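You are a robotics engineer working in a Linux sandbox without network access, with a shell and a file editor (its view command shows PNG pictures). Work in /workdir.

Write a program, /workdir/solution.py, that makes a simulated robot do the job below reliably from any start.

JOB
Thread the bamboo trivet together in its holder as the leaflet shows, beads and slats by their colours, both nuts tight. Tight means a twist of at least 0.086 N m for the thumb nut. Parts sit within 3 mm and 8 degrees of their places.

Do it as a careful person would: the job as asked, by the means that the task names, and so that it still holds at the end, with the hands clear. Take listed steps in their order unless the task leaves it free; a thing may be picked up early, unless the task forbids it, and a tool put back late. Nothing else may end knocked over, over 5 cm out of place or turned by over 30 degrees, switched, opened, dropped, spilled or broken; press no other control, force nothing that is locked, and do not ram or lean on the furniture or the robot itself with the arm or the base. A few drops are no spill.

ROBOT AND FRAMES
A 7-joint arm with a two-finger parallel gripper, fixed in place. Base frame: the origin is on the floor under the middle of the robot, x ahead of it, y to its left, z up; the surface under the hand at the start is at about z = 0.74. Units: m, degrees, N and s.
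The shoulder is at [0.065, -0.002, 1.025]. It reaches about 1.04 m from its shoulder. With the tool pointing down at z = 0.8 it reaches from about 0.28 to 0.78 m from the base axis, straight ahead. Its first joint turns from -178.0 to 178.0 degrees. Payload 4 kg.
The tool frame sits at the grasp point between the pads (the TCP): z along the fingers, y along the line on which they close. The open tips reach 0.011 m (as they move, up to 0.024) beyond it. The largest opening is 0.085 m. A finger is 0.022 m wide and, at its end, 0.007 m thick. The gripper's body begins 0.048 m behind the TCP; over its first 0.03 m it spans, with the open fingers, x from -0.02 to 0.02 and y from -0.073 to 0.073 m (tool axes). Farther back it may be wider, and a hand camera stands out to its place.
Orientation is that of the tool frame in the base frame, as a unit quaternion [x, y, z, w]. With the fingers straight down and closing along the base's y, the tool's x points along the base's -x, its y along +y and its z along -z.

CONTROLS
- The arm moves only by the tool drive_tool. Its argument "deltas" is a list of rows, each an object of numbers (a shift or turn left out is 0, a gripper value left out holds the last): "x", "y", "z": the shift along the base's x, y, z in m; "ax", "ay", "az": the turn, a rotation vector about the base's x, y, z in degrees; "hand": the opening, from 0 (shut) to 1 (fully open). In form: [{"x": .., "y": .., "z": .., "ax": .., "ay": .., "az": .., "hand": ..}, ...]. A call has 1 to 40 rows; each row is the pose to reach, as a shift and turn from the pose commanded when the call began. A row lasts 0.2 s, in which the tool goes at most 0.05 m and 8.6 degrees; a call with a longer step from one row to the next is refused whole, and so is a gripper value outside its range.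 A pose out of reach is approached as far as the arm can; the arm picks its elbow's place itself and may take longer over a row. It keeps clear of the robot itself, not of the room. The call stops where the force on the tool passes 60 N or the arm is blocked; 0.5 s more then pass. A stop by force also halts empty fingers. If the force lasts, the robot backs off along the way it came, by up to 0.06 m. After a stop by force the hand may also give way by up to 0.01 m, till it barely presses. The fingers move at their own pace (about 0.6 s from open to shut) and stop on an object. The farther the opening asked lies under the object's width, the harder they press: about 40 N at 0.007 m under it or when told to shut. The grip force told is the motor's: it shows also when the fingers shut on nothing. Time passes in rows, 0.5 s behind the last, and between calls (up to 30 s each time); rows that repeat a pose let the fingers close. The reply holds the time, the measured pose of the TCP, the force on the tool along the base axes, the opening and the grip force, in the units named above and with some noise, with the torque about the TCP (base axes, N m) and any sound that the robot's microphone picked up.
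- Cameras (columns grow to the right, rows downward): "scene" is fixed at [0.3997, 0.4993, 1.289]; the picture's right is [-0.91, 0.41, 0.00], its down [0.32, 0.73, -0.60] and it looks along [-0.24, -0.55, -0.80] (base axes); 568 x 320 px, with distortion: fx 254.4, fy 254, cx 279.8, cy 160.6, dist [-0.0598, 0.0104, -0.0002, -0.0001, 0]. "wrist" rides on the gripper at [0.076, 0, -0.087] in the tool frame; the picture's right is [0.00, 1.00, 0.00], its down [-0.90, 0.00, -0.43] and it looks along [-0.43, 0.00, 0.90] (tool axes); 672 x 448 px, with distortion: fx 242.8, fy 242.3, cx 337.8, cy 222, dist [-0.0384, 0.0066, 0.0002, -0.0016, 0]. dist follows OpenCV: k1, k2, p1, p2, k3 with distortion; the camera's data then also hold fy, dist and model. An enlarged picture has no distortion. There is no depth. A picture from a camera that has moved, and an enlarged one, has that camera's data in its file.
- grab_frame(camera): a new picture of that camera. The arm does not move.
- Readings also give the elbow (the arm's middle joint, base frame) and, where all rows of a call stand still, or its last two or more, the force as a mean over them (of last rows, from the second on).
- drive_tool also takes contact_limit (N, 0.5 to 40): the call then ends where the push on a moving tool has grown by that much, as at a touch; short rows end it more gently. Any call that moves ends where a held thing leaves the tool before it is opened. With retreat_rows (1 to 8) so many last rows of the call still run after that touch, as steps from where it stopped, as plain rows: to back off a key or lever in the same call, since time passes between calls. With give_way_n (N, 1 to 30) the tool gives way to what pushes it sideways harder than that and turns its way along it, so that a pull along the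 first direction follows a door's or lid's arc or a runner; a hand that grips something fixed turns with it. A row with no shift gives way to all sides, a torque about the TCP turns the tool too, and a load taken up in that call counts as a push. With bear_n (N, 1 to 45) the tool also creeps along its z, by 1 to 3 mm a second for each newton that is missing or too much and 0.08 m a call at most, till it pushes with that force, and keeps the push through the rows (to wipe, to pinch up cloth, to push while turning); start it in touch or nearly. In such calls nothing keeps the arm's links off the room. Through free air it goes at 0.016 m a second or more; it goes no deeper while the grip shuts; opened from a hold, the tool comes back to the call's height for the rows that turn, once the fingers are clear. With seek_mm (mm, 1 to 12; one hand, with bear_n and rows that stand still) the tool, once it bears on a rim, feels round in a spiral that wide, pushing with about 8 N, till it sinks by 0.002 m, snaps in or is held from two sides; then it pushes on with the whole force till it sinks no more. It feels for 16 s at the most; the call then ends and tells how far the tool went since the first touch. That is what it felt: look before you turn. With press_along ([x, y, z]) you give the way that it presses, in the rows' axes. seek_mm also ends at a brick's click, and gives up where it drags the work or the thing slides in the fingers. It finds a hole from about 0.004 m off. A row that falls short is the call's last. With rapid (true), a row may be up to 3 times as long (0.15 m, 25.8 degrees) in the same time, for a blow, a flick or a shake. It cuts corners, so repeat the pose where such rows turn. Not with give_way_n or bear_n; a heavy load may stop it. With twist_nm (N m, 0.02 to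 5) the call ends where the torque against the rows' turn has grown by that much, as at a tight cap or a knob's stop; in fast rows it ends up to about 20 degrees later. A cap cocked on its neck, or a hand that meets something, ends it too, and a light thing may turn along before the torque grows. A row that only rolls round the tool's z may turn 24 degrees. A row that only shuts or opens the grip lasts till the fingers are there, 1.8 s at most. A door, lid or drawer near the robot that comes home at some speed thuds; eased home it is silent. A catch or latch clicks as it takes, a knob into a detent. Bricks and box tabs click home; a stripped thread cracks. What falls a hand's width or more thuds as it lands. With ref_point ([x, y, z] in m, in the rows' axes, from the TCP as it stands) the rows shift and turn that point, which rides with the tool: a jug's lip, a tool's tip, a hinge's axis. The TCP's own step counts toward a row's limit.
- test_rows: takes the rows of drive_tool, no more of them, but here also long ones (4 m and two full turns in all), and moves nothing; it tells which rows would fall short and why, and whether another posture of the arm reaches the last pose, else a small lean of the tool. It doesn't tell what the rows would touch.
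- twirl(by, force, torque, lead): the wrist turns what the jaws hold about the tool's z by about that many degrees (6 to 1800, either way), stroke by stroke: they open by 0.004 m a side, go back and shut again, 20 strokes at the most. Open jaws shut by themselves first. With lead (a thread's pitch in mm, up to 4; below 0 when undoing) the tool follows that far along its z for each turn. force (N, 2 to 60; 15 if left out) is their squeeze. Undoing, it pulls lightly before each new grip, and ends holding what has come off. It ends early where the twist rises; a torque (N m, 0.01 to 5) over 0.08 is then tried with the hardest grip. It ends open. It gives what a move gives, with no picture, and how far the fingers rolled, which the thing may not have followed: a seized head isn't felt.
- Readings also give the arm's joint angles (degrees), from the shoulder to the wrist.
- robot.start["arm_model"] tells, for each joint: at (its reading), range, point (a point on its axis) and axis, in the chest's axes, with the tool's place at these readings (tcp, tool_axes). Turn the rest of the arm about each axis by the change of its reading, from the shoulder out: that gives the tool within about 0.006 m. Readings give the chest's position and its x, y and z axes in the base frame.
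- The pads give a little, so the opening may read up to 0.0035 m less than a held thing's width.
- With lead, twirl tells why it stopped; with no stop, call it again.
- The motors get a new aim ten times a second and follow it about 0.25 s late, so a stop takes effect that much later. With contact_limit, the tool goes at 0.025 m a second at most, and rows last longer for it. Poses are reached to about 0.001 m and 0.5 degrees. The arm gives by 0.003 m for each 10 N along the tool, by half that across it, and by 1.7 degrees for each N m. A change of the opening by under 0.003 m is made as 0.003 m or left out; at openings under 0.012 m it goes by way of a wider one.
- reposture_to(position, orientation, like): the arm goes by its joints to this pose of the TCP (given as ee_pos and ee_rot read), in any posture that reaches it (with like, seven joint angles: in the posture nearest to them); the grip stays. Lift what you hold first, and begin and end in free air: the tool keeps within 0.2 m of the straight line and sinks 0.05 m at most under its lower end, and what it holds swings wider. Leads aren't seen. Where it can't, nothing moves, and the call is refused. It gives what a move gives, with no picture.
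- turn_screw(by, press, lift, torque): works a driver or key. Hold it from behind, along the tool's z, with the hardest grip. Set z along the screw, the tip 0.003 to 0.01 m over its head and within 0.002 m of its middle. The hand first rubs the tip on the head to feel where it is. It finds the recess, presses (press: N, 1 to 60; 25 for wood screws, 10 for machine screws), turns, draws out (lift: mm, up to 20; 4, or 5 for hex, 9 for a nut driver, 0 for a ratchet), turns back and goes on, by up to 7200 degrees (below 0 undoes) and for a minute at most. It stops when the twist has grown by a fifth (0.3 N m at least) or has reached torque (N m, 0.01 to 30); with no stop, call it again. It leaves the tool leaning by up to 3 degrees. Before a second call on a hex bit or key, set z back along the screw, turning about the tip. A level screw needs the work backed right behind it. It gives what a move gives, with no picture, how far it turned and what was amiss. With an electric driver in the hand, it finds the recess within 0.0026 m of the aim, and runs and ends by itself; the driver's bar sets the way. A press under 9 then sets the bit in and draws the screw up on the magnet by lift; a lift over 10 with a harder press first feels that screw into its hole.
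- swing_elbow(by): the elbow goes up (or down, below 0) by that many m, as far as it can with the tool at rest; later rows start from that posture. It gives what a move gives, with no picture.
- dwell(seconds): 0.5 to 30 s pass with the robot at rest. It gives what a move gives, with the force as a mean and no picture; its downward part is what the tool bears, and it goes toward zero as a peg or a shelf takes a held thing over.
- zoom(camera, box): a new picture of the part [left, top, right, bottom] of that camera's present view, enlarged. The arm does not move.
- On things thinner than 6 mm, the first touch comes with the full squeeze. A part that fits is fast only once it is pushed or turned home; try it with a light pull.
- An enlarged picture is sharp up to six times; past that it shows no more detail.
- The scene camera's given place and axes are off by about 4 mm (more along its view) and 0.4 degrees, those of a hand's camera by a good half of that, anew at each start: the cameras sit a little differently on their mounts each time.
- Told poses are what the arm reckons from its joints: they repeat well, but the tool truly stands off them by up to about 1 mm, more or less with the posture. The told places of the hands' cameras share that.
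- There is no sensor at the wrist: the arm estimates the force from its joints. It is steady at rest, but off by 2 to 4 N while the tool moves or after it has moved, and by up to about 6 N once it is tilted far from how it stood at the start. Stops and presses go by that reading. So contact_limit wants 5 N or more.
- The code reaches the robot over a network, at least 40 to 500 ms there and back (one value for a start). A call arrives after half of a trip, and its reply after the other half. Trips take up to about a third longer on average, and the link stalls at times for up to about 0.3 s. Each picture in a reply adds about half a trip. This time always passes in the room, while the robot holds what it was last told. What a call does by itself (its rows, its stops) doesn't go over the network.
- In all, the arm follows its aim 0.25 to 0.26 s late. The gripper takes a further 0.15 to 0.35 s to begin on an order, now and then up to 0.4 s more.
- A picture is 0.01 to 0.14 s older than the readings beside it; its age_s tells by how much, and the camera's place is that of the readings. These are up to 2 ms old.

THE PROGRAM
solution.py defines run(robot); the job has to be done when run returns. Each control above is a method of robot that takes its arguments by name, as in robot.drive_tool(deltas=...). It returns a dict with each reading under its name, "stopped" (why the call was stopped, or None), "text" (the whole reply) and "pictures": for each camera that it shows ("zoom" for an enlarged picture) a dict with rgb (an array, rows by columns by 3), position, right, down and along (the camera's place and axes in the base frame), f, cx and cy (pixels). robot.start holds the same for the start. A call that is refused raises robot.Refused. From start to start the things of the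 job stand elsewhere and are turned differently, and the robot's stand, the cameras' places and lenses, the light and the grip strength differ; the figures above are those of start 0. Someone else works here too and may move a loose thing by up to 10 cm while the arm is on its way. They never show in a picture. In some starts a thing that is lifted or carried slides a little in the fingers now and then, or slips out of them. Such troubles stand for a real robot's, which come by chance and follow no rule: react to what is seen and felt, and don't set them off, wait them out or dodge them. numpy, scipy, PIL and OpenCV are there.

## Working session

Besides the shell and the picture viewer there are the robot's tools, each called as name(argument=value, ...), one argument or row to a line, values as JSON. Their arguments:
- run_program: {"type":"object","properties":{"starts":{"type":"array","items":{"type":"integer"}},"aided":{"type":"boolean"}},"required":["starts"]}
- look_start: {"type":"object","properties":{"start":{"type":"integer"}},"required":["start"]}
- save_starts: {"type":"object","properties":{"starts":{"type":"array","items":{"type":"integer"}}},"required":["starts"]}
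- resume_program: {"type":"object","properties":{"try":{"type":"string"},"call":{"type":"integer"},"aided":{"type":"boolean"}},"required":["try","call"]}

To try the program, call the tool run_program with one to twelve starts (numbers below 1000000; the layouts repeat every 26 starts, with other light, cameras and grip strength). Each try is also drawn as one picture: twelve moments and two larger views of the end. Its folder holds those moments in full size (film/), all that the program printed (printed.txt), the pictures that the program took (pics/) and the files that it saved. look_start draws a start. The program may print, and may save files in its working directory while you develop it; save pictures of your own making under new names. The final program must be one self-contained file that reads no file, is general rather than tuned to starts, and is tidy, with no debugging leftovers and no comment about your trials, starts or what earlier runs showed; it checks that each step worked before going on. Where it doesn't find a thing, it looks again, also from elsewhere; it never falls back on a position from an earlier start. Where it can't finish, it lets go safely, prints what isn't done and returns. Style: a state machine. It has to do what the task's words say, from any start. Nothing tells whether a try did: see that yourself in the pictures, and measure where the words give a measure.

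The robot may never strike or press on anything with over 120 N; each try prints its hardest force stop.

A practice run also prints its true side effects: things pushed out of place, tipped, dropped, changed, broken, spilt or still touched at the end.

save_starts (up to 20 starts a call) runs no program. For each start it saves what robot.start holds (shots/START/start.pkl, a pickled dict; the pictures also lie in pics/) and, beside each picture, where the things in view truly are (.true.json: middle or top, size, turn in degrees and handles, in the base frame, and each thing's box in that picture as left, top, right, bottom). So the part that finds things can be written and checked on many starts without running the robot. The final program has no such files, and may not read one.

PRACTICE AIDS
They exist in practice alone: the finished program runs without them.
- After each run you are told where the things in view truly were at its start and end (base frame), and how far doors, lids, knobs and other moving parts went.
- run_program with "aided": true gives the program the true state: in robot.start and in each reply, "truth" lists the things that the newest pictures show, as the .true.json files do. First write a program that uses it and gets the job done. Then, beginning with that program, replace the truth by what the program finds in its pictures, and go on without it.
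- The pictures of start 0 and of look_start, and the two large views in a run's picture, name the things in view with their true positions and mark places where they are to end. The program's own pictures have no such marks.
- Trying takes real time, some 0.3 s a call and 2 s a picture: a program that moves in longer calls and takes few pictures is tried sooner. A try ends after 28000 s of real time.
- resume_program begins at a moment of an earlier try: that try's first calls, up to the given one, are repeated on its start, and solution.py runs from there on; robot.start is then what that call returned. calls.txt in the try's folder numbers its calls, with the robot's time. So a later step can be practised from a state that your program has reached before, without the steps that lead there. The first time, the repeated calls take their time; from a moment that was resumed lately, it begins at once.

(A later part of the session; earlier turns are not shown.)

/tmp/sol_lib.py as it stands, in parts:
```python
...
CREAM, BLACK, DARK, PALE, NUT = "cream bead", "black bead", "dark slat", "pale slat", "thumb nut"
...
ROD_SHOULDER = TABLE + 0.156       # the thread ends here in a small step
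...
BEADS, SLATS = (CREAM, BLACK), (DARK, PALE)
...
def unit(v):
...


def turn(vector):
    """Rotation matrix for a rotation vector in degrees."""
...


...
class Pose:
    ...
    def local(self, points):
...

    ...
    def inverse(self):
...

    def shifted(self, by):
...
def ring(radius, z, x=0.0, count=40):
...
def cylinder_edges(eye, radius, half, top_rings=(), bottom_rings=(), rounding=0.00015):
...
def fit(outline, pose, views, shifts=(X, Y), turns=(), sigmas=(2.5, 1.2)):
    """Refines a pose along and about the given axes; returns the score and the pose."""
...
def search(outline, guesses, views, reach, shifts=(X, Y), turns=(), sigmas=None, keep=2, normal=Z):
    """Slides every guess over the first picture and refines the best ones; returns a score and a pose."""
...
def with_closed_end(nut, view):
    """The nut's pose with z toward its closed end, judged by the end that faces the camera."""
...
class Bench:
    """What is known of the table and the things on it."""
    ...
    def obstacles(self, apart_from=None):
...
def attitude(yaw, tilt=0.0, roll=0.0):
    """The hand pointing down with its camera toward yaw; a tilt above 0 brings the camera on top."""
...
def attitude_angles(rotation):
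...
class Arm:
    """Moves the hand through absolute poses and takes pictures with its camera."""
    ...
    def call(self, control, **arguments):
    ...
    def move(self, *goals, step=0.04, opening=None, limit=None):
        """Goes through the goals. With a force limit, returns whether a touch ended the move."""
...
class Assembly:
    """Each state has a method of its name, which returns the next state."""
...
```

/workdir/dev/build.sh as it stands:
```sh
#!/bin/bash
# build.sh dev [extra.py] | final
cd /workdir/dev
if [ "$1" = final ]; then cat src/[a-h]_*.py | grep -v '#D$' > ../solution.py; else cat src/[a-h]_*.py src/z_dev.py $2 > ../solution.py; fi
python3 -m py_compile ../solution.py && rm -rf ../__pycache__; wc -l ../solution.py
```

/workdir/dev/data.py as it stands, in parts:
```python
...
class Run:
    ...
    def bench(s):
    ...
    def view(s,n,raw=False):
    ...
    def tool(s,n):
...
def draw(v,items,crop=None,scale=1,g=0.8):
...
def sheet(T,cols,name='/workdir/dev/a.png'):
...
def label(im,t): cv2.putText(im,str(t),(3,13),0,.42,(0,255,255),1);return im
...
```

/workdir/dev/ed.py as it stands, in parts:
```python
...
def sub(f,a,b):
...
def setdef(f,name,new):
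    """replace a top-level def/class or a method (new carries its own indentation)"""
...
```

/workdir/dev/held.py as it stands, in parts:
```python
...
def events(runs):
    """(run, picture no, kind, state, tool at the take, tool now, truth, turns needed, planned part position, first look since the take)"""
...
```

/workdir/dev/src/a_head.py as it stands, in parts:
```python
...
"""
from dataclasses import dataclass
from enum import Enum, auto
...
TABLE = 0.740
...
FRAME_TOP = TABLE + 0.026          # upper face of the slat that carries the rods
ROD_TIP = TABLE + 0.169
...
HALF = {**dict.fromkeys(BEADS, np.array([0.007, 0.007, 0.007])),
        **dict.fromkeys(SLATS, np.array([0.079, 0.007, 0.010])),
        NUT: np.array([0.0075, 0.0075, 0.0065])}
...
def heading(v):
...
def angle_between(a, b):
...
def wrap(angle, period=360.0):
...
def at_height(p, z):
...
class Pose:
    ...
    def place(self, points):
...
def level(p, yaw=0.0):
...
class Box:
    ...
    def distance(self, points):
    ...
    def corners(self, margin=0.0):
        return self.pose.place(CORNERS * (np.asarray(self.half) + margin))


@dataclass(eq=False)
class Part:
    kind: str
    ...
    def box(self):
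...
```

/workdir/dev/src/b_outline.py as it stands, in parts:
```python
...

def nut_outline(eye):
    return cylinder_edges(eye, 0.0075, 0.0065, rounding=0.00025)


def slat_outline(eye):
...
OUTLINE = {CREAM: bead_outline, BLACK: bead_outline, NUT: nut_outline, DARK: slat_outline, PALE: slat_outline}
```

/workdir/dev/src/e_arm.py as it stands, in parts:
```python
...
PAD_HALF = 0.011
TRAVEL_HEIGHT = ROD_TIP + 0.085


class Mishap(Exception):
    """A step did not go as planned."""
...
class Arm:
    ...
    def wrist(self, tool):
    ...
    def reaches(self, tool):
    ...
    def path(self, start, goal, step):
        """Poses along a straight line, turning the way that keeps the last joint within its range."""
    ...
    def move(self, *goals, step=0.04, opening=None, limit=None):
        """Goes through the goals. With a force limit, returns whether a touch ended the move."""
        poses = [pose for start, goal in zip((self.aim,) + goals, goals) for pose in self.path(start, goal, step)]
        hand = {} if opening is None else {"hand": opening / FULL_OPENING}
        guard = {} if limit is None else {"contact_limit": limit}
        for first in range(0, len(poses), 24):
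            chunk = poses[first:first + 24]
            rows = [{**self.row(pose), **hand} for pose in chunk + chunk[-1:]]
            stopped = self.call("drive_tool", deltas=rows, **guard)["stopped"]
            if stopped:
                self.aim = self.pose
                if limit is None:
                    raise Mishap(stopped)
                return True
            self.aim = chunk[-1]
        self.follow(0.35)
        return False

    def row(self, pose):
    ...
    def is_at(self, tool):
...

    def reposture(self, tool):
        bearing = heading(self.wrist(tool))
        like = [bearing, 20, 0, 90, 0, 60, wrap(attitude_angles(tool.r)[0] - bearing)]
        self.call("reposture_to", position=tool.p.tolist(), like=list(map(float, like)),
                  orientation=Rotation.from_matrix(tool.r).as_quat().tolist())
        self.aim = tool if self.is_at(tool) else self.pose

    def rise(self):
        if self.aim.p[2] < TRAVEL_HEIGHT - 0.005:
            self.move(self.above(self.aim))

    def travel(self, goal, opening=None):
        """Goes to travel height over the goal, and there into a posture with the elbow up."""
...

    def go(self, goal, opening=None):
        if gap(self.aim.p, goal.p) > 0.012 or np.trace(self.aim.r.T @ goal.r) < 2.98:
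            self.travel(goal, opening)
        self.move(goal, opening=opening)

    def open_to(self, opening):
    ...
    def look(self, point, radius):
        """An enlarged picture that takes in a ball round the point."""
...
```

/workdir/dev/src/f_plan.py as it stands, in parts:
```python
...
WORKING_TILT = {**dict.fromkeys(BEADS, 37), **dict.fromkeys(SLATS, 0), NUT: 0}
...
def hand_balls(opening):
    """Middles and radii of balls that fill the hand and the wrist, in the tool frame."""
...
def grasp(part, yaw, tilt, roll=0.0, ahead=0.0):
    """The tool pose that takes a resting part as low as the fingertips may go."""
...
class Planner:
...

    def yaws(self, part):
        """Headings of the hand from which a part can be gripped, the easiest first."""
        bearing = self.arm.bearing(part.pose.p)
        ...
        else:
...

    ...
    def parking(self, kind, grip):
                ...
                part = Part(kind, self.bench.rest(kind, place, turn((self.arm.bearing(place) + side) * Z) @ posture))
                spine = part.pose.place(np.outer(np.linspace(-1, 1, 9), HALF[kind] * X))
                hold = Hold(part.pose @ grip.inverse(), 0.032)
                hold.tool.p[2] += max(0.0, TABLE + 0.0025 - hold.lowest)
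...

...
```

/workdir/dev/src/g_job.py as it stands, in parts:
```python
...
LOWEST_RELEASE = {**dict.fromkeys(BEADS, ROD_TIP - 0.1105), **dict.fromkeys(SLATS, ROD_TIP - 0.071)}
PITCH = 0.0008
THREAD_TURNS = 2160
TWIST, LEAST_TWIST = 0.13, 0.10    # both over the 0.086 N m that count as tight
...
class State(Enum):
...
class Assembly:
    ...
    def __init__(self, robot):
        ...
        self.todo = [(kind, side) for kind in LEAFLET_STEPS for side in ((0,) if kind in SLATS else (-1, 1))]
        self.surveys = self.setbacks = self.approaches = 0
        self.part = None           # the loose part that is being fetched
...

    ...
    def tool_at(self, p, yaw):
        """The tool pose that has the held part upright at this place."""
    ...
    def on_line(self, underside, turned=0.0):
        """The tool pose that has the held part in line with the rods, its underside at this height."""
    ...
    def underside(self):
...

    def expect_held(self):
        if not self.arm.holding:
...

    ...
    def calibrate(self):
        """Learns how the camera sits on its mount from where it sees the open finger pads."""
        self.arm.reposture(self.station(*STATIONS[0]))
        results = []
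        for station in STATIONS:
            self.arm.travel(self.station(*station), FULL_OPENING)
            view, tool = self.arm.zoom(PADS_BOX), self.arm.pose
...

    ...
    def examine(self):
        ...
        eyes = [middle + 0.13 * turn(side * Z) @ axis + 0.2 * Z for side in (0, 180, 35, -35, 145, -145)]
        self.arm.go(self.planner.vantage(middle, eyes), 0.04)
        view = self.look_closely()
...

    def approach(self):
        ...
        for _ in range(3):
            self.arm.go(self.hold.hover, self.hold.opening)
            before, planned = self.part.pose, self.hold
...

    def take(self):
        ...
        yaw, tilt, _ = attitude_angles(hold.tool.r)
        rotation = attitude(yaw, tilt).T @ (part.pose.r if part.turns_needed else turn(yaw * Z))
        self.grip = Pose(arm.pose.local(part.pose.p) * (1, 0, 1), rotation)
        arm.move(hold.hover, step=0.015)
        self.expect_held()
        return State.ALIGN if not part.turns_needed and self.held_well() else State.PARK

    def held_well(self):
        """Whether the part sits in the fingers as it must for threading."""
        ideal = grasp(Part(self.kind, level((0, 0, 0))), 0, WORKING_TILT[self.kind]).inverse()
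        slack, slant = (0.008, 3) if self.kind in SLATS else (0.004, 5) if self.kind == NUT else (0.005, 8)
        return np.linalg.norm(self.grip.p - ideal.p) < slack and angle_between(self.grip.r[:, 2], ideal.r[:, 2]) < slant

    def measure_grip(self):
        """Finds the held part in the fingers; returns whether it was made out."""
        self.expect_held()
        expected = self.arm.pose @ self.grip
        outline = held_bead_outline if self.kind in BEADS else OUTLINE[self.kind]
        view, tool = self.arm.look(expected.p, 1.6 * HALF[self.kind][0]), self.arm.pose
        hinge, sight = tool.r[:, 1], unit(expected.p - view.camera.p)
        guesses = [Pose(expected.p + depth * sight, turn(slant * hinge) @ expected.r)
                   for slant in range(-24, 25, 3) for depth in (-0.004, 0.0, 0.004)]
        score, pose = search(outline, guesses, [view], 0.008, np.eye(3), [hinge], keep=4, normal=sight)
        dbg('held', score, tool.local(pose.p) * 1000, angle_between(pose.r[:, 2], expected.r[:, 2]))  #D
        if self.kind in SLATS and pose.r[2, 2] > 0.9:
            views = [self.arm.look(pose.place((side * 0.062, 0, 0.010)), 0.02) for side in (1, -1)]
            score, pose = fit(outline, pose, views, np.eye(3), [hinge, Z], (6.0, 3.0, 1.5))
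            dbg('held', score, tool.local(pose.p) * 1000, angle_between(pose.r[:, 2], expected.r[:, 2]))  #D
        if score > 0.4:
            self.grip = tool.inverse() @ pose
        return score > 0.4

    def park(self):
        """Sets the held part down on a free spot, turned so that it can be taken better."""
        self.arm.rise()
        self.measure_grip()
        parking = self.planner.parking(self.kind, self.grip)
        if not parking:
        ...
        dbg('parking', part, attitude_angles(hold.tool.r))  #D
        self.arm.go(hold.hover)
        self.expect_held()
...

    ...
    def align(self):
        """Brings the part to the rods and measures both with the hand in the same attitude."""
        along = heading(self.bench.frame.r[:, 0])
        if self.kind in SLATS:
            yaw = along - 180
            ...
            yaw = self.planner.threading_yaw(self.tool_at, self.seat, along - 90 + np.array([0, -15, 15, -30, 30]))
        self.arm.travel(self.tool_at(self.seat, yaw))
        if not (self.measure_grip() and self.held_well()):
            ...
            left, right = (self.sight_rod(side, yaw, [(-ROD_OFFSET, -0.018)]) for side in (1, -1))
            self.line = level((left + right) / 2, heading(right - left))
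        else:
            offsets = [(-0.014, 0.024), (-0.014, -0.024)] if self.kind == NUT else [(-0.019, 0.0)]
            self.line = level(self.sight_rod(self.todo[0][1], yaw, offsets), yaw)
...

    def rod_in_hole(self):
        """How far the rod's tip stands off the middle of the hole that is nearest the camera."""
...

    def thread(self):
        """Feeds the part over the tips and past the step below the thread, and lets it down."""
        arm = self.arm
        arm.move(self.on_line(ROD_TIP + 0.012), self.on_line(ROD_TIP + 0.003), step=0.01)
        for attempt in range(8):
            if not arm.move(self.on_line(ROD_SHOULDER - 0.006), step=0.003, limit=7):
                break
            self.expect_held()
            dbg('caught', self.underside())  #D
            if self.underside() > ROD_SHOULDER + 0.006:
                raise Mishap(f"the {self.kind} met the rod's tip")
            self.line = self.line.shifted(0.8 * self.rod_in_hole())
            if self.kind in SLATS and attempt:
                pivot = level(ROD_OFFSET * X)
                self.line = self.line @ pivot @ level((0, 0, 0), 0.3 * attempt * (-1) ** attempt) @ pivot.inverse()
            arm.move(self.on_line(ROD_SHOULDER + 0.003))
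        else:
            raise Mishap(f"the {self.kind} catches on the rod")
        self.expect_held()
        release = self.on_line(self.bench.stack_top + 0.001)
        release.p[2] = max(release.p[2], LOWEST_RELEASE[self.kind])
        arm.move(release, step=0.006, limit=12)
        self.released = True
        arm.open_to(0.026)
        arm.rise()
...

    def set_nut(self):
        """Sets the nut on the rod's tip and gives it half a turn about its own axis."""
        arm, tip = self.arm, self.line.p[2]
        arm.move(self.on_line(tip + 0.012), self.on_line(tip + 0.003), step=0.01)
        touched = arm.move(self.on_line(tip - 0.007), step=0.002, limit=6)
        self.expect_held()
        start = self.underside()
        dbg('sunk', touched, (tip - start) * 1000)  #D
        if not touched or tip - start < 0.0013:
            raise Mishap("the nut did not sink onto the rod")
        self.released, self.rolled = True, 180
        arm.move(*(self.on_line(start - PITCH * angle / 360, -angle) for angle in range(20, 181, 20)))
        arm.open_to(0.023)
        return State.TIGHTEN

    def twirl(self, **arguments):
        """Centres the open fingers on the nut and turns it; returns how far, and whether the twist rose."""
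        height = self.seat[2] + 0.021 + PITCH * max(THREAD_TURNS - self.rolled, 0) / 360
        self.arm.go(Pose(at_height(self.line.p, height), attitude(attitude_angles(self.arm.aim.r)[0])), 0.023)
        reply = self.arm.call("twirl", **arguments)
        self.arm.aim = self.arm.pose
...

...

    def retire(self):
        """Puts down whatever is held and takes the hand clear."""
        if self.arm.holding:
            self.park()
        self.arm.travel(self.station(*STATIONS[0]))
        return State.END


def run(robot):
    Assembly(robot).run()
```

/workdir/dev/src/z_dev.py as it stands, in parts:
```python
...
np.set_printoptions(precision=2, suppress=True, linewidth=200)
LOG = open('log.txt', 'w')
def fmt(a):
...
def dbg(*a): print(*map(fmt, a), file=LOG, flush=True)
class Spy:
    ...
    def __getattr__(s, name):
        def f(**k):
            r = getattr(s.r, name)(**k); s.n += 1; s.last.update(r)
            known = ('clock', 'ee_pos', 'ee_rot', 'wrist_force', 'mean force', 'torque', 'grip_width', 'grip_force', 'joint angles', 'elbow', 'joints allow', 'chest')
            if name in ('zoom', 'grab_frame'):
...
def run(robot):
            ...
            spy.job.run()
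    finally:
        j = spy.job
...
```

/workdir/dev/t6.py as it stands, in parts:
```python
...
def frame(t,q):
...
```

```bash
cd /workdir/dev
cat > r1.py <<'E'
def RESUME(spy):
    spy.job = job = Assembly.__new__(Assembly); job.bench = Bench()
    st = dict(spy.start)
    if 'arm_model' not in st: st['arm_model'] = {'point': [[0.06, 0, 0], [0, 0, 0]]}
    if 'wrist' not in st.get('pictures', {}): st['pictures'] = spy.r.grab_frame(camera='wrist')['pictures']
    spy.start = st; arm = job.arm = Arm(spy)
    grip = Pose(np.array([-.0071, 0, .0215]), attitude(0, 37).T)
    def at(d, z, slant): return Pose(np.array([.540 + d[0], -.230 + d[1], z + .007]), turn(slant * Y)) @ grip.inverse()
    def under(): return (arm.pose @ grip).p[2] - .007
    arm.move(arm.aim.shifted(.004 * Z))
    for mode in ('circle', 'star', 'seek'):
        for d, slant in (((0, 0), 0), ((.001, 0), 0), ((-.0015, 0), 0), ((0, .001), 0), ((0, -.0015), 0), ((.001, .001), 4), ((-.001, .001), -4)):
            d = np.array(d)
            arm.move(at(d, ROD_SHOULDER + .004, slant), step=.004)
            n = 0
            while arm.move(at(d, ROD_SHOULDER - .006, slant), step=.003, limit=6) and n < 2:
                n += 1; z = under() - .001; R = .001 + .001 * n
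                if mode == 'circle': arm.move(*(at(d + R * turn(a * Z)[:2, 0], z, slant) for a in range(0, 361, 30)), at(d, z, slant))
                if mode == 'star': arm.move(*(at(d + R * turn(a * Z)[:2, 0], z, slant) for a in range(0, 721, 144)), at(d, z, slant), step=.0015)
                if mode == 'seek':
                    arm.call('drive_tool', deltas=[{}] * 3, bear_n=4, seek_mm=3, press_along=[0, 0, -1]); arm.aim = arm.pose
            print(mode, d, slant, n, round(under(), 4), arm.reply['clock'])
            arm.move(at((0, 0), ROD_SHOULDER + .004, 0), step=.01)
E
./build.sh dev r1.py; sed -n 125,129p ../runs/018_start9/calls.txt | cut -c1-150
```

```text
1456 ../solution.py
125 256.5 s zoom
126 258.5 s drive_tool
127 261.1 s drive_tool
128 261.5 s zoom
129 263.1 s drive_tool
```

resume_program(
  try="018_start9",
  call=127,
  aided=true,
)

```text
start 9: the program ran to its end; ended at 518 s after 100 calls; force stops 0; side effects: st bead11 is still touched; picture: runs/019_start9/film.png
truly, at the start (base frame, m): cream bead middle [0.715, 0.125, 0.747], turned -68.0 degrees; cream bead middle [0.613, 0.011, 0.747], turned 37.0 degrees; dark slat middle [0.549, -0.409, 0.75], turned -82.0 degrees; black bead middle [0.59, 0.23, 0.755], turned 0.0 degrees; black bead middle [0.647, 0.09, 0.747], turned 55.0 degrees; pale slat middle [0.453, -0.397, 0.75], turned -89.0 degrees; cream bead middle [0.635, 0.23, 0.755], turned 0.0 degrees; cream bead middle [0.562, 0.11, 0.747], turned 155.0 degrees; dark slat middle [0.605, -0.387, 0.75], turned 85.0 degrees; black bead middle [0.48, 0.276, 0.747], turned 144.0 degrees; black bead middle [0.424, 0.008, 0.747], turned -152.0 degrees; pale slat middle [0.629, -0.184, 0.75], turned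 116.0 degrees; thumb nut middle [0.5, 0.23, 0.754], turned 0.0 degrees; thumb nut middle [0.374, 0.117, 0.746], turned 18.0 degrees; bead board middle [0.59, 0.205, 0.747], turned -90.0 degrees; trivet frame middle [0.54, -0.175, 0.827], turned -90.0 degrees
truly, at the end (base frame, m): cream bead middle [0.715, 0.125, 0.747], turned -68.0 degrees; dark slat middle [0.549, -0.409, 0.75], turned -82.0 degrees; black bead middle [0.54, -0.23, 0.908], turned 47.0 degrees; pale slat middle [0.453, -0.397, 0.75], turned -89.0 degrees; cream bead middle [0.562, 0.11, 0.747], turned 155.0 degrees; dark slat middle [0.54, -0.175, 0.79], turned 90.0 degrees; black bead middle [0.424, 0.008, 0.747], turned -152.0 degrees; pale slat middle [0.629, -0.184, 0.75], turned 116.0 degrees; thumb nut middle [0.374, 0.117, 0.746], turned 18.0 degrees; trivet frame middle [0.54, -0.175, 0.827], turned -90.0 degrees
circle [0 0] 0 0 0.8899 266.1
circle [0. 0.] 0 1 0.8896 276.2
circle [-0.  0.] 0 0 0.8902 280.9
circle [0. 0.] 0 0 0.8895 285.6
circle [ 0. -0.] 0 1 0.8905 295.6
circle [0. 0.] 4 0 0.8894 300.2
circle [-0.  0.] -4 0 0.8894 304.9
star [0 0] 0 1 0.8899 315.8
star [0. 0.] 0 1 0.8897 326.8
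star [-0.  0.] 0 2 0.8898 345.1
star [0. 0.] 0 1 0.8902 356.1
star [ 0. -0.] 0 2 0.8898 375.6
star [0. 0.] 4 2 0.8957 395.5
star [-0.  0.] -4 0 0.8898 399.9
seek [0 0] 0 1 0.8899 424.6
seek [0. 0.] 0 1 0.8902 447.2
seek [-0.  0.] 0 1 0.8889 468.0
seek [0. 0.] 0 1 0.8906 487.2
seek [ 0. -0.] 0 1 0.8899 507.4
seek [0. 0.] 4 0 0.8898 512.1
seek [-0.  0.] -4 0 0.8902 516.5
```

```bash
cd /workdir/dev; cat > t13.py <<'E'
from held import *
def bore(eye,half):
    edges=[]
    for z in (half,-half):
        end = ring(0.0030, z)
        other_end = eye + (end.mean(axis=1) - eye) * (eye[2] + z) / (eye[2] - z)
        edges.append(end[np.hypot(other_end[:, 0], other_end[:, 1]) < 0.0030])
    return edges
def black(eye):
    m=((.003,0.),);return np.concatenate([cylinder_edges(eye,.007,.007,m,m)]+bore(eye,.007))
O={CREAM:held_bead_outline,BLACK:black,NUT:nut_outline};T=[];R={}
for e in events(['018']):
    if e['st']!='ALIGN' or not e['first'] or e['kind'] in SLATS: continue
    r=e['r'];v=r.view(e['n']);tool=e['tool'];yaw,tilt,_=attitude_angles(e['take'].r)
    g=Pose(e['take'].local(e['t0']['centre'])*(1,0,1),attitude(0,round(tilt)).T);ex=tool@g;sight=unit(ex.p-v.camera.p)
    s,p=search(O[e['kind']],[ex.shifted(d*sight) for d in(-.004,0,.004)],[v],.008,np.eye(3),keep=3,normal=sight)
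    R.setdefault(e['kind'],[]).append((r.n,s,*((p.p-ex.p)@turn(attitude_angles(tool.r)[0]*Z)*1000)))
    if len(R[e['kind']])%3==1: T.append(label(draw(v,[(O[e['kind']],p)],(260,260)),f"{r.n} {s:.2f}"))
for k in R: print(k);print(np.array(R[k]).T)
sheet(T[:15],5)
E
python3 t13.py
```

```text
cream bead
[[ 0.    0.    0.    0.   17.   17.   17.   17.    6.    6.    6.    6.    9.    9.    9.    9.  ]
 [ 0.61  0.6   0.68  0.65  0.62  0.65  0.63  0.71  0.66  0.63  0.64  0.65  0.55  0.63  0.65  0.64]
 [ 0.75  0.46  0.93  1.08  0.99  1.22  0.34  1.09  1.04  1.21  0.8   1.46  0.51 -0.5  -0.49  0.78]
 [-0.08 -0.35 -0.11 -0.11  0.32  0.3   0.29 -0.12 -0.27  0.12  0.08 -0.28  0.52 -0.01 -0.03  0.42]
 [-0.32 -0.28  1.34  0.58  0.95  0.6   1.66  1.49  0.13  0.06  0.86  1.22 -0.37  0.25  0.76  0.39]]
black bead
[[ 0.    0.    0.    0.   17.   17.   17.   17.    6.    6.    6.    6.    9.    9.    9.    9.  ]
 [ 0.8   0.84  0.8   0.83  0.77  0.79  0.78  0.8   0.78  0.82  0.84  0.75  0.87  0.88  0.81  0.8 ]
 [ 0.31 -0.87  0.65 -0.    0.62  1.22  0.92  0.28  1.7   1.94  1.43  1.29 -0.01  0.98  0.    0.13]
 [-0.18 -0.17 -0.15 -0.32  0.27  0.18  0.28 -0.13  0.15 -0.19  0.3   0.03  0.49  0.42  0.5   0.55]
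 [-0.62  1.25 -0.39 -0.7   0.91  0.9   1.09  2.43  0.4   0.12 -0.68  0.16 -0.41  0.22  0.09  0.17]]
thumb nut
[[ 0.    0.   17.   17.    6.    6.    9.    9.  ]
 [ 0.73  0.69  0.68  0.69  0.66  0.69  0.71  0.71]
 [ 0.66  0.27 -0.63 -2.55  0.1   0.48 -0.45  0.02]
 [-0.38 -0.61  0.19  0.21 -0.28 -0.38  0.51  0.74]
 [ 0.79  0.84  0.88 -2.49  0.05  1.32  0.29  0.64]]
```

View /workdir/dev/a.png

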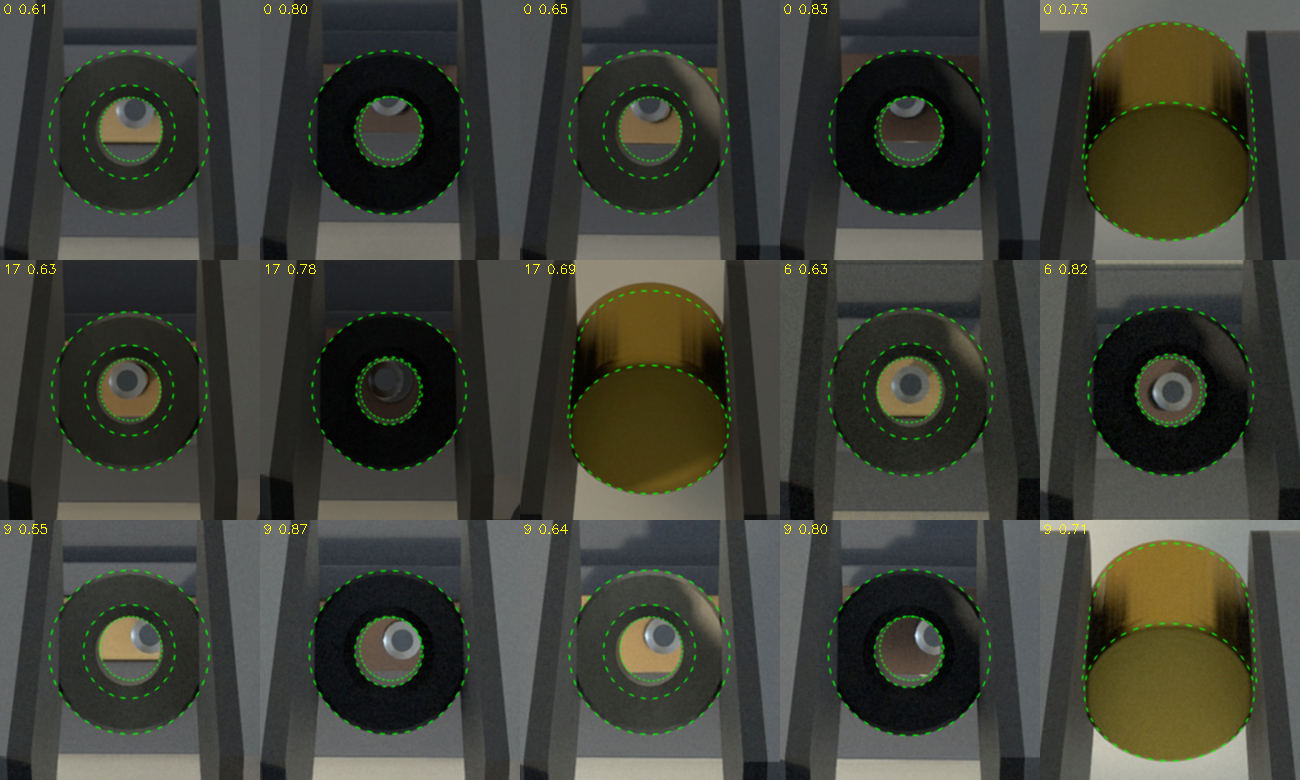

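```bash
cd /workdir/dev; cat > t13.py <<'E'
from held import *
D={}
for e in events(['018']):
    if e['st']!='ALIGN' or not e['first'] or e['kind'] in SLATS: continue
    r=e['r'];v=r.view(e['n']);tool=e['tool'];yaw,tilt,_=attitude_angles(e['take'].r)
    g=Pose(e['take'].local(e['t0']['centre']+.0005*Z*(e['kind']==NUT))*(1,0,1),attitude(0,round(tilt)).T);D.setdefault(e['kind']==NUT,[]).append((v,tool,tool@g))
def test(o,items):
    R=[]
    for v,tool,ex in items:
        sight=unit(ex.p-v.camera.p)
        s,p=search(o,[ex.shifted(d*sight) for d in(-.004,0,.004)],[v],.008,np.eye(3),keep=3,normal=sight)
        R.append((s,*((p.p-ex.p)@turn(attitude_angles(tool.r)[0]*Z)*1000)))
    return np.mean(R,0),np.std(R,0)
for r,h,ro in ((7.5,6.5,.25),(7.5,6.5,0),(7.5,6.5,.1),(7.4,6.5,0),(7.3,6.5,0),(7.5,6.75,.25),(7.5,7,0),(7.5,6.75,0)):
    print(r,h,ro,*test(lambda eye:cylinder_edges(eye,r/1000,h/1000,rounding=ro/1000),D[True]))
print('bead',*test(bead_outline,D[False]))
E
python3 t13.py
```

```text
7.5 6.5 0.25 [ 0.69 -0.13 -0.01 -0.04] [0.03 0.59 0.45 0.52]
7.5 6.5 0 [ 0.79 -2.24  0.12 -3.09] [0.02 0.52 0.43 0.52]
7.5 6.5 0.1 [ 0.75 -1.46  0.12 -1.96] [0.03 0.52 0.42 0.59]
7.4 6.5 0 [ 0.82 -1.5   0.12 -2.06] [0.02 0.5  0.42 0.5 ]
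7.3 6.5 0 [ 0.85 -0.64  0.1  -0.9 ] [0.02 0.46 0.41 0.47]
7.5 6.75 0.25 [ 0.8  -0.77  0.05 -1.07] [0.03 0.51 0.43 0.51]
7.5 7 0 [ 0.9  -3.68  0.12 -5.23] [0.01 0.6  0.43 0.58]
7.5 6.75 0 [ 0.87 -3.01  0.12 -4.2 ] [0.01 0.56 0.43 0.56]
bead [0.85 0.69 0.08 0.23] [0.06 0.65 0.27 0.75]
```

```bash
cd /workdir/dev; sed -i 's/^for r,h,ro in .*/for r,h,ro in ((7.5,7,.25),(7.5,7,.35),(7.5,7.1,.45),(7.4,6.9,.3),(7.3,6.75,.15),(7.15,6.65,0),(7.1,6.5,0),(7.2,6.7,0.1)):/' t13.py; python3 t13.py
```

```text
7.5 7 0.25 [ 0.88 -1.45  0.09 -2.12] [0.02 0.48 0.42 0.5 ]
7.5 7 0.35 [ 0.83 -0.42  0.04 -0.68] [0.02 0.49 0.42 0.4 ]
7.5 7.1 0.45 [ 0.81  0.49 -0.    0.52] [0.01 0.46 0.42 0.32]
7.4 6.9 0.3 [0.85 0.13 0.05 0.07] [0.03 0.48 0.42 0.44]
7.3 6.75 0.15 [ 0.9  -0.06  0.09 -0.17] [0.02 0.49 0.41 0.5 ]
7.15 6.65 0 [0.9  0.15 0.08 0.09] [0.01 0.49 0.4  0.5 ]
7.1 6.5 0 [0.89 0.99 0.08 1.31] [0.01 0.47 0.4  0.5 ]
7.2 6.7 0.1 [0.91 0.51 0.08 0.59] [0.01 0.49 0.4  0.51]
bead [0.85 0.69 0.08 0.23] [0.06 0.65 0.27 0.75]
```

```bash
cd /workdir/dev; python3 - <<'E'
from ed import *
f='b_outline.py'
setdef(f,'held_bead_outline','')
setdef(f,'nut_outline','''
def nut_outline(eye):
    return cylinder_edges(eye, 0.0073, 0.00675)
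''')
f='e_arm.py'
setdef(f,'above','''
    def within_reach(self, tool):
        """The nearest pose at the same height and in the same attitude that the arm reaches."""
        outward = unit(at_height(self.wrist(tool), 0))
        options = (tool.shifted(outward * by) for by in sorted(np.arange(-25, 13) / 100, key=abs))
        return next(filter(self.reaches, options), tool)

    def above(self, tool, height=TRAVEL_HEIGHT):
        return self.within_reach(Pose(at_height(tool.p, max(tool.p[2], height)), tool.r))

    def crossing(self, goal, height, step=0.035):
        """The poses that lead from over the present place to over the goal, nowhere below this height."""
        start = self.above(self.aim, height)
        return [start] + [self.within_reach(pose) for pose in self.path(start, self.above(goal, height), step)]
''')
sub(f,"""            self.aim = chunk[-1]
""","""            self.aim = chunk[-1]
            if not self.is_at(self.aim):
                break
""")
setdef(f,'reposture','''
    def reposture(self, tool):
        """Goes to a pose in free air by the joints, with the elbow up, if there is such a way."""
        bearing = heading(self.wrist(tool))
        like = [bearing, 20, 0, 90, 0, 60, wrap(attitude_angles(tool.r)[0] - bearing)]
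        with suppress(self.robot.Refused):
            self.call("reposture_to", position=tool.p.tolist(), like=list(map(float, like)),
                      orientation=Rotation.from_matrix(tool.r).as_quat().tolist())
            self.aim = tool if self.is_at(tool) else self.pose
''')
setdef(f,'rise','''
    def rise(self, height=TRAVEL_HEIGHT):
        if self.aim.p[2] < height - 0.005:
            self.move(self.above(self.aim, height))
''')
setdef(f,'travel','''
    def is_cramped(self):
        joints = np.abs(self.reply["joint angles"])
        return joints[2] > 55 or joints[4] > 135 or joints[6] > 165
''')
setdef(f,'go','''
    def go(self, goal, opening=None, height=TRAVEL_HEIGHT):
        """Goes to the goal by way of this height, and into a better posture if that is needed."""
        self.move(*self.crossing(goal, height), opening=opening)
        if self.is_cramped() or not self.is_at(self.above(goal, height)):
            self.rise(SWING_HEIGHT)
            self.reposture(self.aim)
            self.move(*self.crossing(goal, SWING_HEIGHT))
            if not self.is_at(self.above(goal, SWING_HEIGHT)):
                self.reposture(self.above(goal, SWING_HEIGHT))
            if not self.is_at(self.above(goal, SWING_HEIGHT)):
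                raise Mishap("the arm fell short of its goal")
        if not self.is_at(goal):
            self.move(goal)
''')
sub(f,"TRAVEL_HEIGHT = ROD_TIP + 0.085\n","TRAVEL_HEIGHT = ROD_TIP + 0.085\nSWING_HEIGHT = ROD_TIP + 0.11      # for moves by the joints, in which the hand may sink\n")
sub('a_head.py',"from dataclasses","from contextlib import suppress\nfrom dataclasses")
f='f_plan.py'
sub(f,"    def yaws(self, part):",'''    def crossing_height(self, goal, load):
        """The least height at which the hand and its load, a box in the tool frame, pass freely to a goal."""
        middles, radii = hand_balls(0.04)
        if load:
            middles, radii = np.vstack([middles, load.spine()]), np.append(radii, np.full(9, 0.01))
        boxes = self.bench.obstacles()
        for height in np.arange(min(self.arm.aim.p[2], goal.p[2]), TRAVEL_HEIGHT, 0.04):
            balls = np.array([pose.place(middles) for pose in self.arm.crossing(goal, height, 0.015)])
            headroom = balls[..., 2] - radii - TABLE
            room = radii + np.clip(0.25 * headroom, 0.012, 0.035)
            if headroom.min() > 0.03 and all(np.all(box.distance(balls) > room) for box in boxes):
                return height
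        return TRAVEL_HEIGHT

    def yaws(self, part):''')
sub(f,"""                spine = part.pose.place(np.outer(np.linspace(-1, 1, 9), HALF[kind] * X))
""","""                spine = part.box.spine()
""")
sub('a_head.py',"""(np.asarray(self.half) + margin))
""","""(np.asarray(self.half) + margin))

    def spine(self):
        return self.pose.place(np.outer(np.linspace(-1, 1, 9), self.half * X))
""")
f='g_job.py'
s=open('src/'+f).read()
s=s.replace('self.arm.travel(self.station','self.arm.go(self.station').replace('self.arm.go(self.planner','self.go(self.planner').replace('self.arm.go(self.hold','self.go(self.hold').replace('self.arm.go(hold','self.go(hold')
s=s.replace("self.arm.travel(self.tool_at(self.seat, yaw))","self.go(self.arm.above(self.tool_at(self.seat, yaw)))")
open('src/'+f,'w').write(s)
sub(f,"    def expect_held(self):",'''    def go(self, goal, opening=None):
        load = Box(self.grip, HALF[self.kind]) if self.arm.holding else None
        self.arm.go(goal, opening, self.planner.crossing_height(goal, load))

    def expect_held(self):''')
sub(f,"""        rotation = attitude(yaw, tilt).T @ (part.pose.r if part.turns_needed else turn(yaw * Z))
        self.grip = Pose(arm.pose.local(part.pose.p) * (1, 0, 1), rotation)
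""","""        level_axis = part.pose.r[:, np.argmin(np.abs(part.pose.r[2]))]
        along_pads = turn(wrap(yaw - heading(level_axis), 90) * Z) @ part.pose.r
        rotation = attitude(yaw, tilt).T @ (along_pads if part.turns_needed else turn(yaw * Z))
        self.grip = Pose(arm.pose.local(part.pose.p) * (1, 0, 1), rotation)
        self.alignments = 0
""")
sub(f,"self.surveys = self.setbacks = self.approaches = 0","self.surveys = self.setbacks = self.approaches = self.alignments = 0")
setdef(f,'held_well','''
    def held_well(self):
        """Whether the part sits in the fingers as it must for threading."""
        ideal = grasp(Part(self.kind, level((0, 0, 0))), 0, WORKING_TILT[self.kind]).inverse()
        return (np.linalg.norm(self.grip.p - ideal.p) < (0.008 if self.kind in SLATS else 0.005)
                and angle_between(self.grip.r[:, 2], ideal.r[:, 2]) < 3)
''')
setdef(f,'measure_grip','''
    def measure_grip(self):
        """Finds the held part in the fingers, where it may have slid; returns whether it was made out."""
        self.expect_held()
        tool, outline = self.arm.pose, OUTLINE[self.kind]
        expected = tool @ self.grip
        view = self.arm.look(expected.p, 1.6 * HALF[self.kind][0])
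        hinge, sight = tool.r[:, 1], unit(expected.p - view.camera.p)
        slants, turns = (range(-18, 19, 3), [hinge]) if self.kind in SLATS else ([0], [])
        guesses = [Pose(expected.p + depth * sight, turn(slant * hinge) @ expected.r)
                   for slant in slants for depth in (-0.004, 0.0, 0.004)]
        score, pose = search(outline, guesses, [view], 0.008, np.eye(3), turns, keep=4, normal=sight)
        dbg('held', score, tool.local(pose.p) * 1000, angle_between(pose.r[:, 2], expected.r[:, 2]))  #D
        if self.kind in SLATS:
            views = [self.arm.look(pose.place((side * 0.062, 0, 0.010)), 0.02) for side in (1, -1)]
            score, pose = fit(outline, pose, views, np.eye(3), [hinge, Z], (6.0, 3.0, 1.5))
            dbg('held', score, tool.local(pose.p) * 1000, angle_between(pose.r[:, 2], expected.r[:, 2]))  #D
        if score > 0.45:
            self.grip = tool.inverse() @ (with_closed_end(pose, view) if self.kind == NUT else pose)
        return score > 0.45
''')
sub(f,"""        self.arm.rise()
        self.measure_grip()
""","")
sub(f,"""        along = heading(self.bench.frame.r[:, 0])
""","""        self.alignments += 1
        if self.alignments > 2:
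            return State.PARK
        along = heading(self.bench.frame.r[:, 0])
""")
sub(f,"""heading(right - left))
""","""heading(right - left))
            self.bench.frame = level(at_height(self.line.p, FRAME_TOP), heading(left - right))
""")
setdef(f,'rod_in_hole','''
    def circle(self, radius, turned):
        """Leads the part round in a small circle, bearing lightly, so that it slips off an edge."""
        middle = self.on_line(self.underside() - 0.001, turned)
        self.arm.move(*(middle.shifted(radius * turn(angle * Z) @ X) for angle in range(0, 361, 30)), middle)
''')
setdef(f,'thread','''
    def thread(self):
        """Feeds the part over the tips and past the step below the thread, and lets it down."""
        arm = self.arm
        arm.move(self.on_line(ROD_TIP + 0.012), self.on_line(ROD_TIP + 0.003), step=0.01)
        circles = list(CIRCLES)
        while arm.move(self.on_line(ROD_SHOULDER - 0.006), step=0.003, limit=6) or self.underside() > ROD_SHOULDER - 0.003:
            self.expect_held()
            dbg('caught', self.underside())  #D
            if self.underside() > ROD_SHOULDER + 0.006:
                raise Mishap(f"the {self.kind} met the rod's tip")
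            if not circles:
                raise Mishap(f"the {self.kind} catches on the rod")
            self.circle(*circles.pop(0))
        self.expect_held()
        self.released = True
        release = self.on_line(self.bench.stack_top + 0.001)
        release.p[2] = max(release.p[2], LOWEST_RELEASE[self.kind])
        arm.move(release, step=0.006, limit=12)
        dbg('let go', (arm.pose.p[2] - release.p[2]) * 1000)  #D
        arm.open_to(0.026)
        arm.rise()
        return State.CHECK
''')
sub(f,"PITCH = 0.0008\n","CIRCLES = ((0.002, 0.0), (0.002, 0.5), (0.0025, -0.5), (0.003, 0.0))               # radius; turn of the part\nPITCH = 0.0008\n")
setdef(f,'set_nut','''
    def set_nut(self):
        """Sets the nut on the rod's tip and gives it half a turn about its own axis."""
        arm, tip = self.arm, self.line.p[2]
        arm.move(self.on_line(tip + 0.012), self.on_line(tip + 0.003), step=0.01)
        arm.move(self.on_line(tip - 0.008), step=0.002, limit=6)
        self.expect_held()
        start = self.underside()
        dbg('sunk', True, (tip - start) * 1000)  #D
        if not 0.0012 < tip - start < 0.0055:
            # Turning back first makes sure that the thread lets go of the nut.
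            arm.move(*(self.on_line(start + PITCH * angle / 120, angle) for angle in range(15, 91, 15)))
            raise Mishap("the nut did not sink onto the rod")
        self.released, self.rolled = True, 180
        arm.move(*(self.on_line(start - PITCH * angle / 360, -angle) for angle in range(20, 181, 20)))
        arm.open_to(0.023)
        return State.TIGHTEN
''')
sub(f,"""        self.arm.go(Pose(at_height(self.line.p, height), attitude(attitude_angles(self.arm.aim.r)[0])), 0.023)
""","""        around = Pose(at_height(self.line.p, height), attitude(attitude_angles(self.arm.aim.r)[0]))
        self.arm.move(self.arm.above(around, self.arm.aim.p[2]), around, step=0.01)
""")
sub(f,"""        self.arm.rise()
        self.arm.reposture(self.arm.above(Pose(self.arm.aim.p + 0.05 * Z, attitude(self.arm.bearing(self.seat)))))
""","""        self.arm.rise(SWING_HEIGHT)
        self.arm.reposture(Pose(self.arm.aim.p, attitude(self.arm.bearing(self.seat))))
""")
setdef(f,'retire','''
    def retire(self):
        """Puts down whatever is held and takes the hand clear."""
        if self.arm.holding:
            self.park()
        if self.bench.frame:
            self.arm.go(Pose(at_height(self.bench.frame.p - 0.17 * X, TRAVEL_HEIGHT + 0.03), attitude(0, 25)))
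        return State.END
''')
sub('z_dev.py','l[:150]','l[:260]')
E
./build.sh dev; python3 - <<'E'
import sys;sys.path.insert(0,'/workdir/dev')
E
cat t11.py | head -40
```

```text
1460 ../solution.py
from data import *
import json,time
class Rb: pass
for n in range(26):
    T={}
    for f in glob.glob(f'/workdir/shots/{n}/pics/*.true.json'):
        j=json.load(open(f));j=j if isinstance(j,list) else j['things']
        for t in j: T[(t['name'],tuple(t['centre']))]=t
    for d in RUNS:
        if d.endswith(f'start{n}'):
            for t in Run(d).known:
                if all(gap(t['centre'],k[1])>.004 for k in T):T[(t['name'],tuple(t['centre']))]=t
    rb=Rb();rb.start=pickle.load(open(f'/workdir/shots/{n}/start.pkl','rb'));arm=Arm(rb);b=Bench();pl=Planner(arm,b)
    lean=Pose(turn(LEAFLET_LEAN*Y)@Z*LEAFLET_HALF[2]-.095*X,turn(LEAFLET_LEAN*Y));b.leaflet=level((.9,.41,TABLE))@lean;b.board=level((.6,2,.744))
    for t in T.values():
        c=np.array(t['centre'])
        if t['name']=='leaflet': b.leaflet=level(at_height(c,TABLE),t['yaw']+90)@lean
        elif t['name']=='bead board': b.board=level(at_height(c,.744),t['yaw']+90)
        elif t['name']=='trivet frame': b.frame=level(at_height(c,FRAME_TOP),90)
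        elif t['name'] in HALF:
            p=Part(t['name'],level(c,t['yaw']));b.parts.append(p)
            if t['tilt']>45:
                r=[Run(d) for d in RUNS if d.endswith(f'start{n}')][0];vs=[v for v in(r.view(k) for k in r.meta if k[0]=='s' and 't' in k) if v.shows(c,.01)]
                p.pose=Pose(c,search(OUTLINE[p.kind],[Pose(c,turn(a*Z)@turn(90*Y)) for a in range(0,180,10)],vs[:1],.006,turns=[Z])[1].r)
    if b.frame is None: print(n,'no frame');continue
    o=[];t0=time.time()
    for p in b.parts:
      for flip in range(1+(p.kind==NUT and p.turns_needed)):
        if flip: p.pose=Pose(p.pose.p,p.pose.r@turn(180*X))
        h=pl.hold(p,pl.useful_grasps(p),b.obstacles(p));tag='U'
        if not h: h=pl.hold(p,pl.carrying_grasps(p),b.obstacles(p));tag='C'
        if not h: o.append(f'NONE {p.kind} {p.pose.p} {p.pose.r[:,2]}');continue
        a=attitude_angles(h.tool.r);a[0]=wrap(a[0]-arm.bearing(p.pose.p));g=h.tool.inverse()@p.pose;s=''
        if tag=='C' or p.turns_needed:
            arm.reply=dict(ee_pos=h.tool.p,ee_rot=Rotation.from_matrix(h.tool.r).as_quat());keep=b.parts;b.parts=[q for q in keep if q is not p];k=pl.parking(p.kind,g);b.parts=keep
            s=f'->{gap(k[0].pose.p,p.pose.p):.2f}/{k[0].turns_needed}' if k else '->NOPARK'
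        if s or h.opening<.03: o.append(f'{tag}{p.kind[0]}{p.turns_needed}{a.round().astype(int)}x{g.p[0]*1000:.0f}w{h.opening*1000:.0f}{s}')
    print(n,len(b.parts),f'{time.time()-t0:.1f}s',*o)
```

```bash
cd /workdir/dev; python3 - <<'E'
from ed import *
sub('z_dev.py',"s.n += 1; s.last.update(r)","s.n += 1; s.last.update(r)\n            if s.last['clock'] > LIMIT: raise TimeoutError")
sub('z_dev.py',"LOG = open","LIMIT = 1700\nLOG = open")
sub('z_dev.py',"    finally:","    except TimeoutError: print('DEV LIMIT')\n    finally:")
E
cat > s2.py <<'E'
def SETUP(job): job.todo = [job.todo[0], job.todo[2]]
E
./build.sh dev s2.py
```

```text
1464 ../solution.py
```

run_program(
  starts=[6],
  aided=true,
)

```text
start 6: the program ran to its end; ended at 161 s after 88 calls; force stops 0; side effects: none; picture: runs/020_start6/film.png
truly, at the start (base frame, m): cream bead middle [0.723, 0.146, 0.755], turned 52.0 degrees; dark slat middle [0.707, -0.544, 0.75], turned -97.0 degrees; black bead middle [0.601, 0.199, 0.755], turned 107.0 degrees; black bead middle [0.665, -0.043, 0.747], turned -97.0 degrees; pale slat middle [0.589, -0.488, 0.75], turned 82.0 degrees; cream bead middle [0.695, 0.188, 0.755], turned -53.0 degrees; cream bead middle [0.669, 0.101, 0.755], turned 112.0 degrees; dark slat middle [0.712, -0.309, 0.75], turned 175.0 degrees; black bead middle [0.567, 0.149, 0.755], turned -5.0 degrees; black bead middle [0.596, -0.099, 0.747], turned -25.0 degrees; pale slat middle [0.874, -0.463, 0.75], turned -20.0 degrees; thumb nut middle [0.425, -0.003, 0.746], turned 9.0 degrees; thumb nut middle [0.653, -0.12, 0.746], turned -11.0 degrees; bead board middle [0.621, 0.144, 0.747], turned -92.0 degrees; short divider middle [0.559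, 0.565, 0.764], turned -90.0 degrees; short divider middle [0.595, 0.565, 0.764], turned -90.0 degrees
truly, at the end (base frame, m): cream bead middle [0.723, 0.146, 0.755], turned 52.0 degrees; cream bead middle [0.813, -0.033, 0.747], turned 83.0 degrees; dark slat middle [0.591, -0.275, 0.787], turned -90.0 degrees; black bead middle [0.601, 0.199, 0.755], turned 107.0 degrees; black bead middle [0.665, -0.043, 0.747], turned -97.0 degrees; pale slat middle [0.589, -0.488, 0.75], turned 82.0 degrees; cream bead middle [0.695, 0.188, 0.755], turned -53.0 degrees; cream bead middle [0.59, -0.329, 0.773], turned 132.0 degrees; dark slat middle [0.712, -0.309, 0.75], turned 175.0 degrees; black bead middle [0.567, 0.149, 0.755], turned -5.0 degrees; black bead middle [0.596, -0.099, 0.747], turned -25.0 degrees; pale slat middle [0.874, -0.463, 0.75], turned -20.0 degrees; thumb nut middle [0.425, -0.003, 0.746], turned 9.0 degrees; thumb nut middle [0.653, -0.12, 0.746], turned -11.0 degrees; trivet frame middle [0.59, -0.275, 0.827], turned -90.0 degrees
The trivet is threaded and both nuts are tight.
```

```bash
cd /workdir/dev; ./build.sh dev
```

```text
1463 ../solution.py
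```

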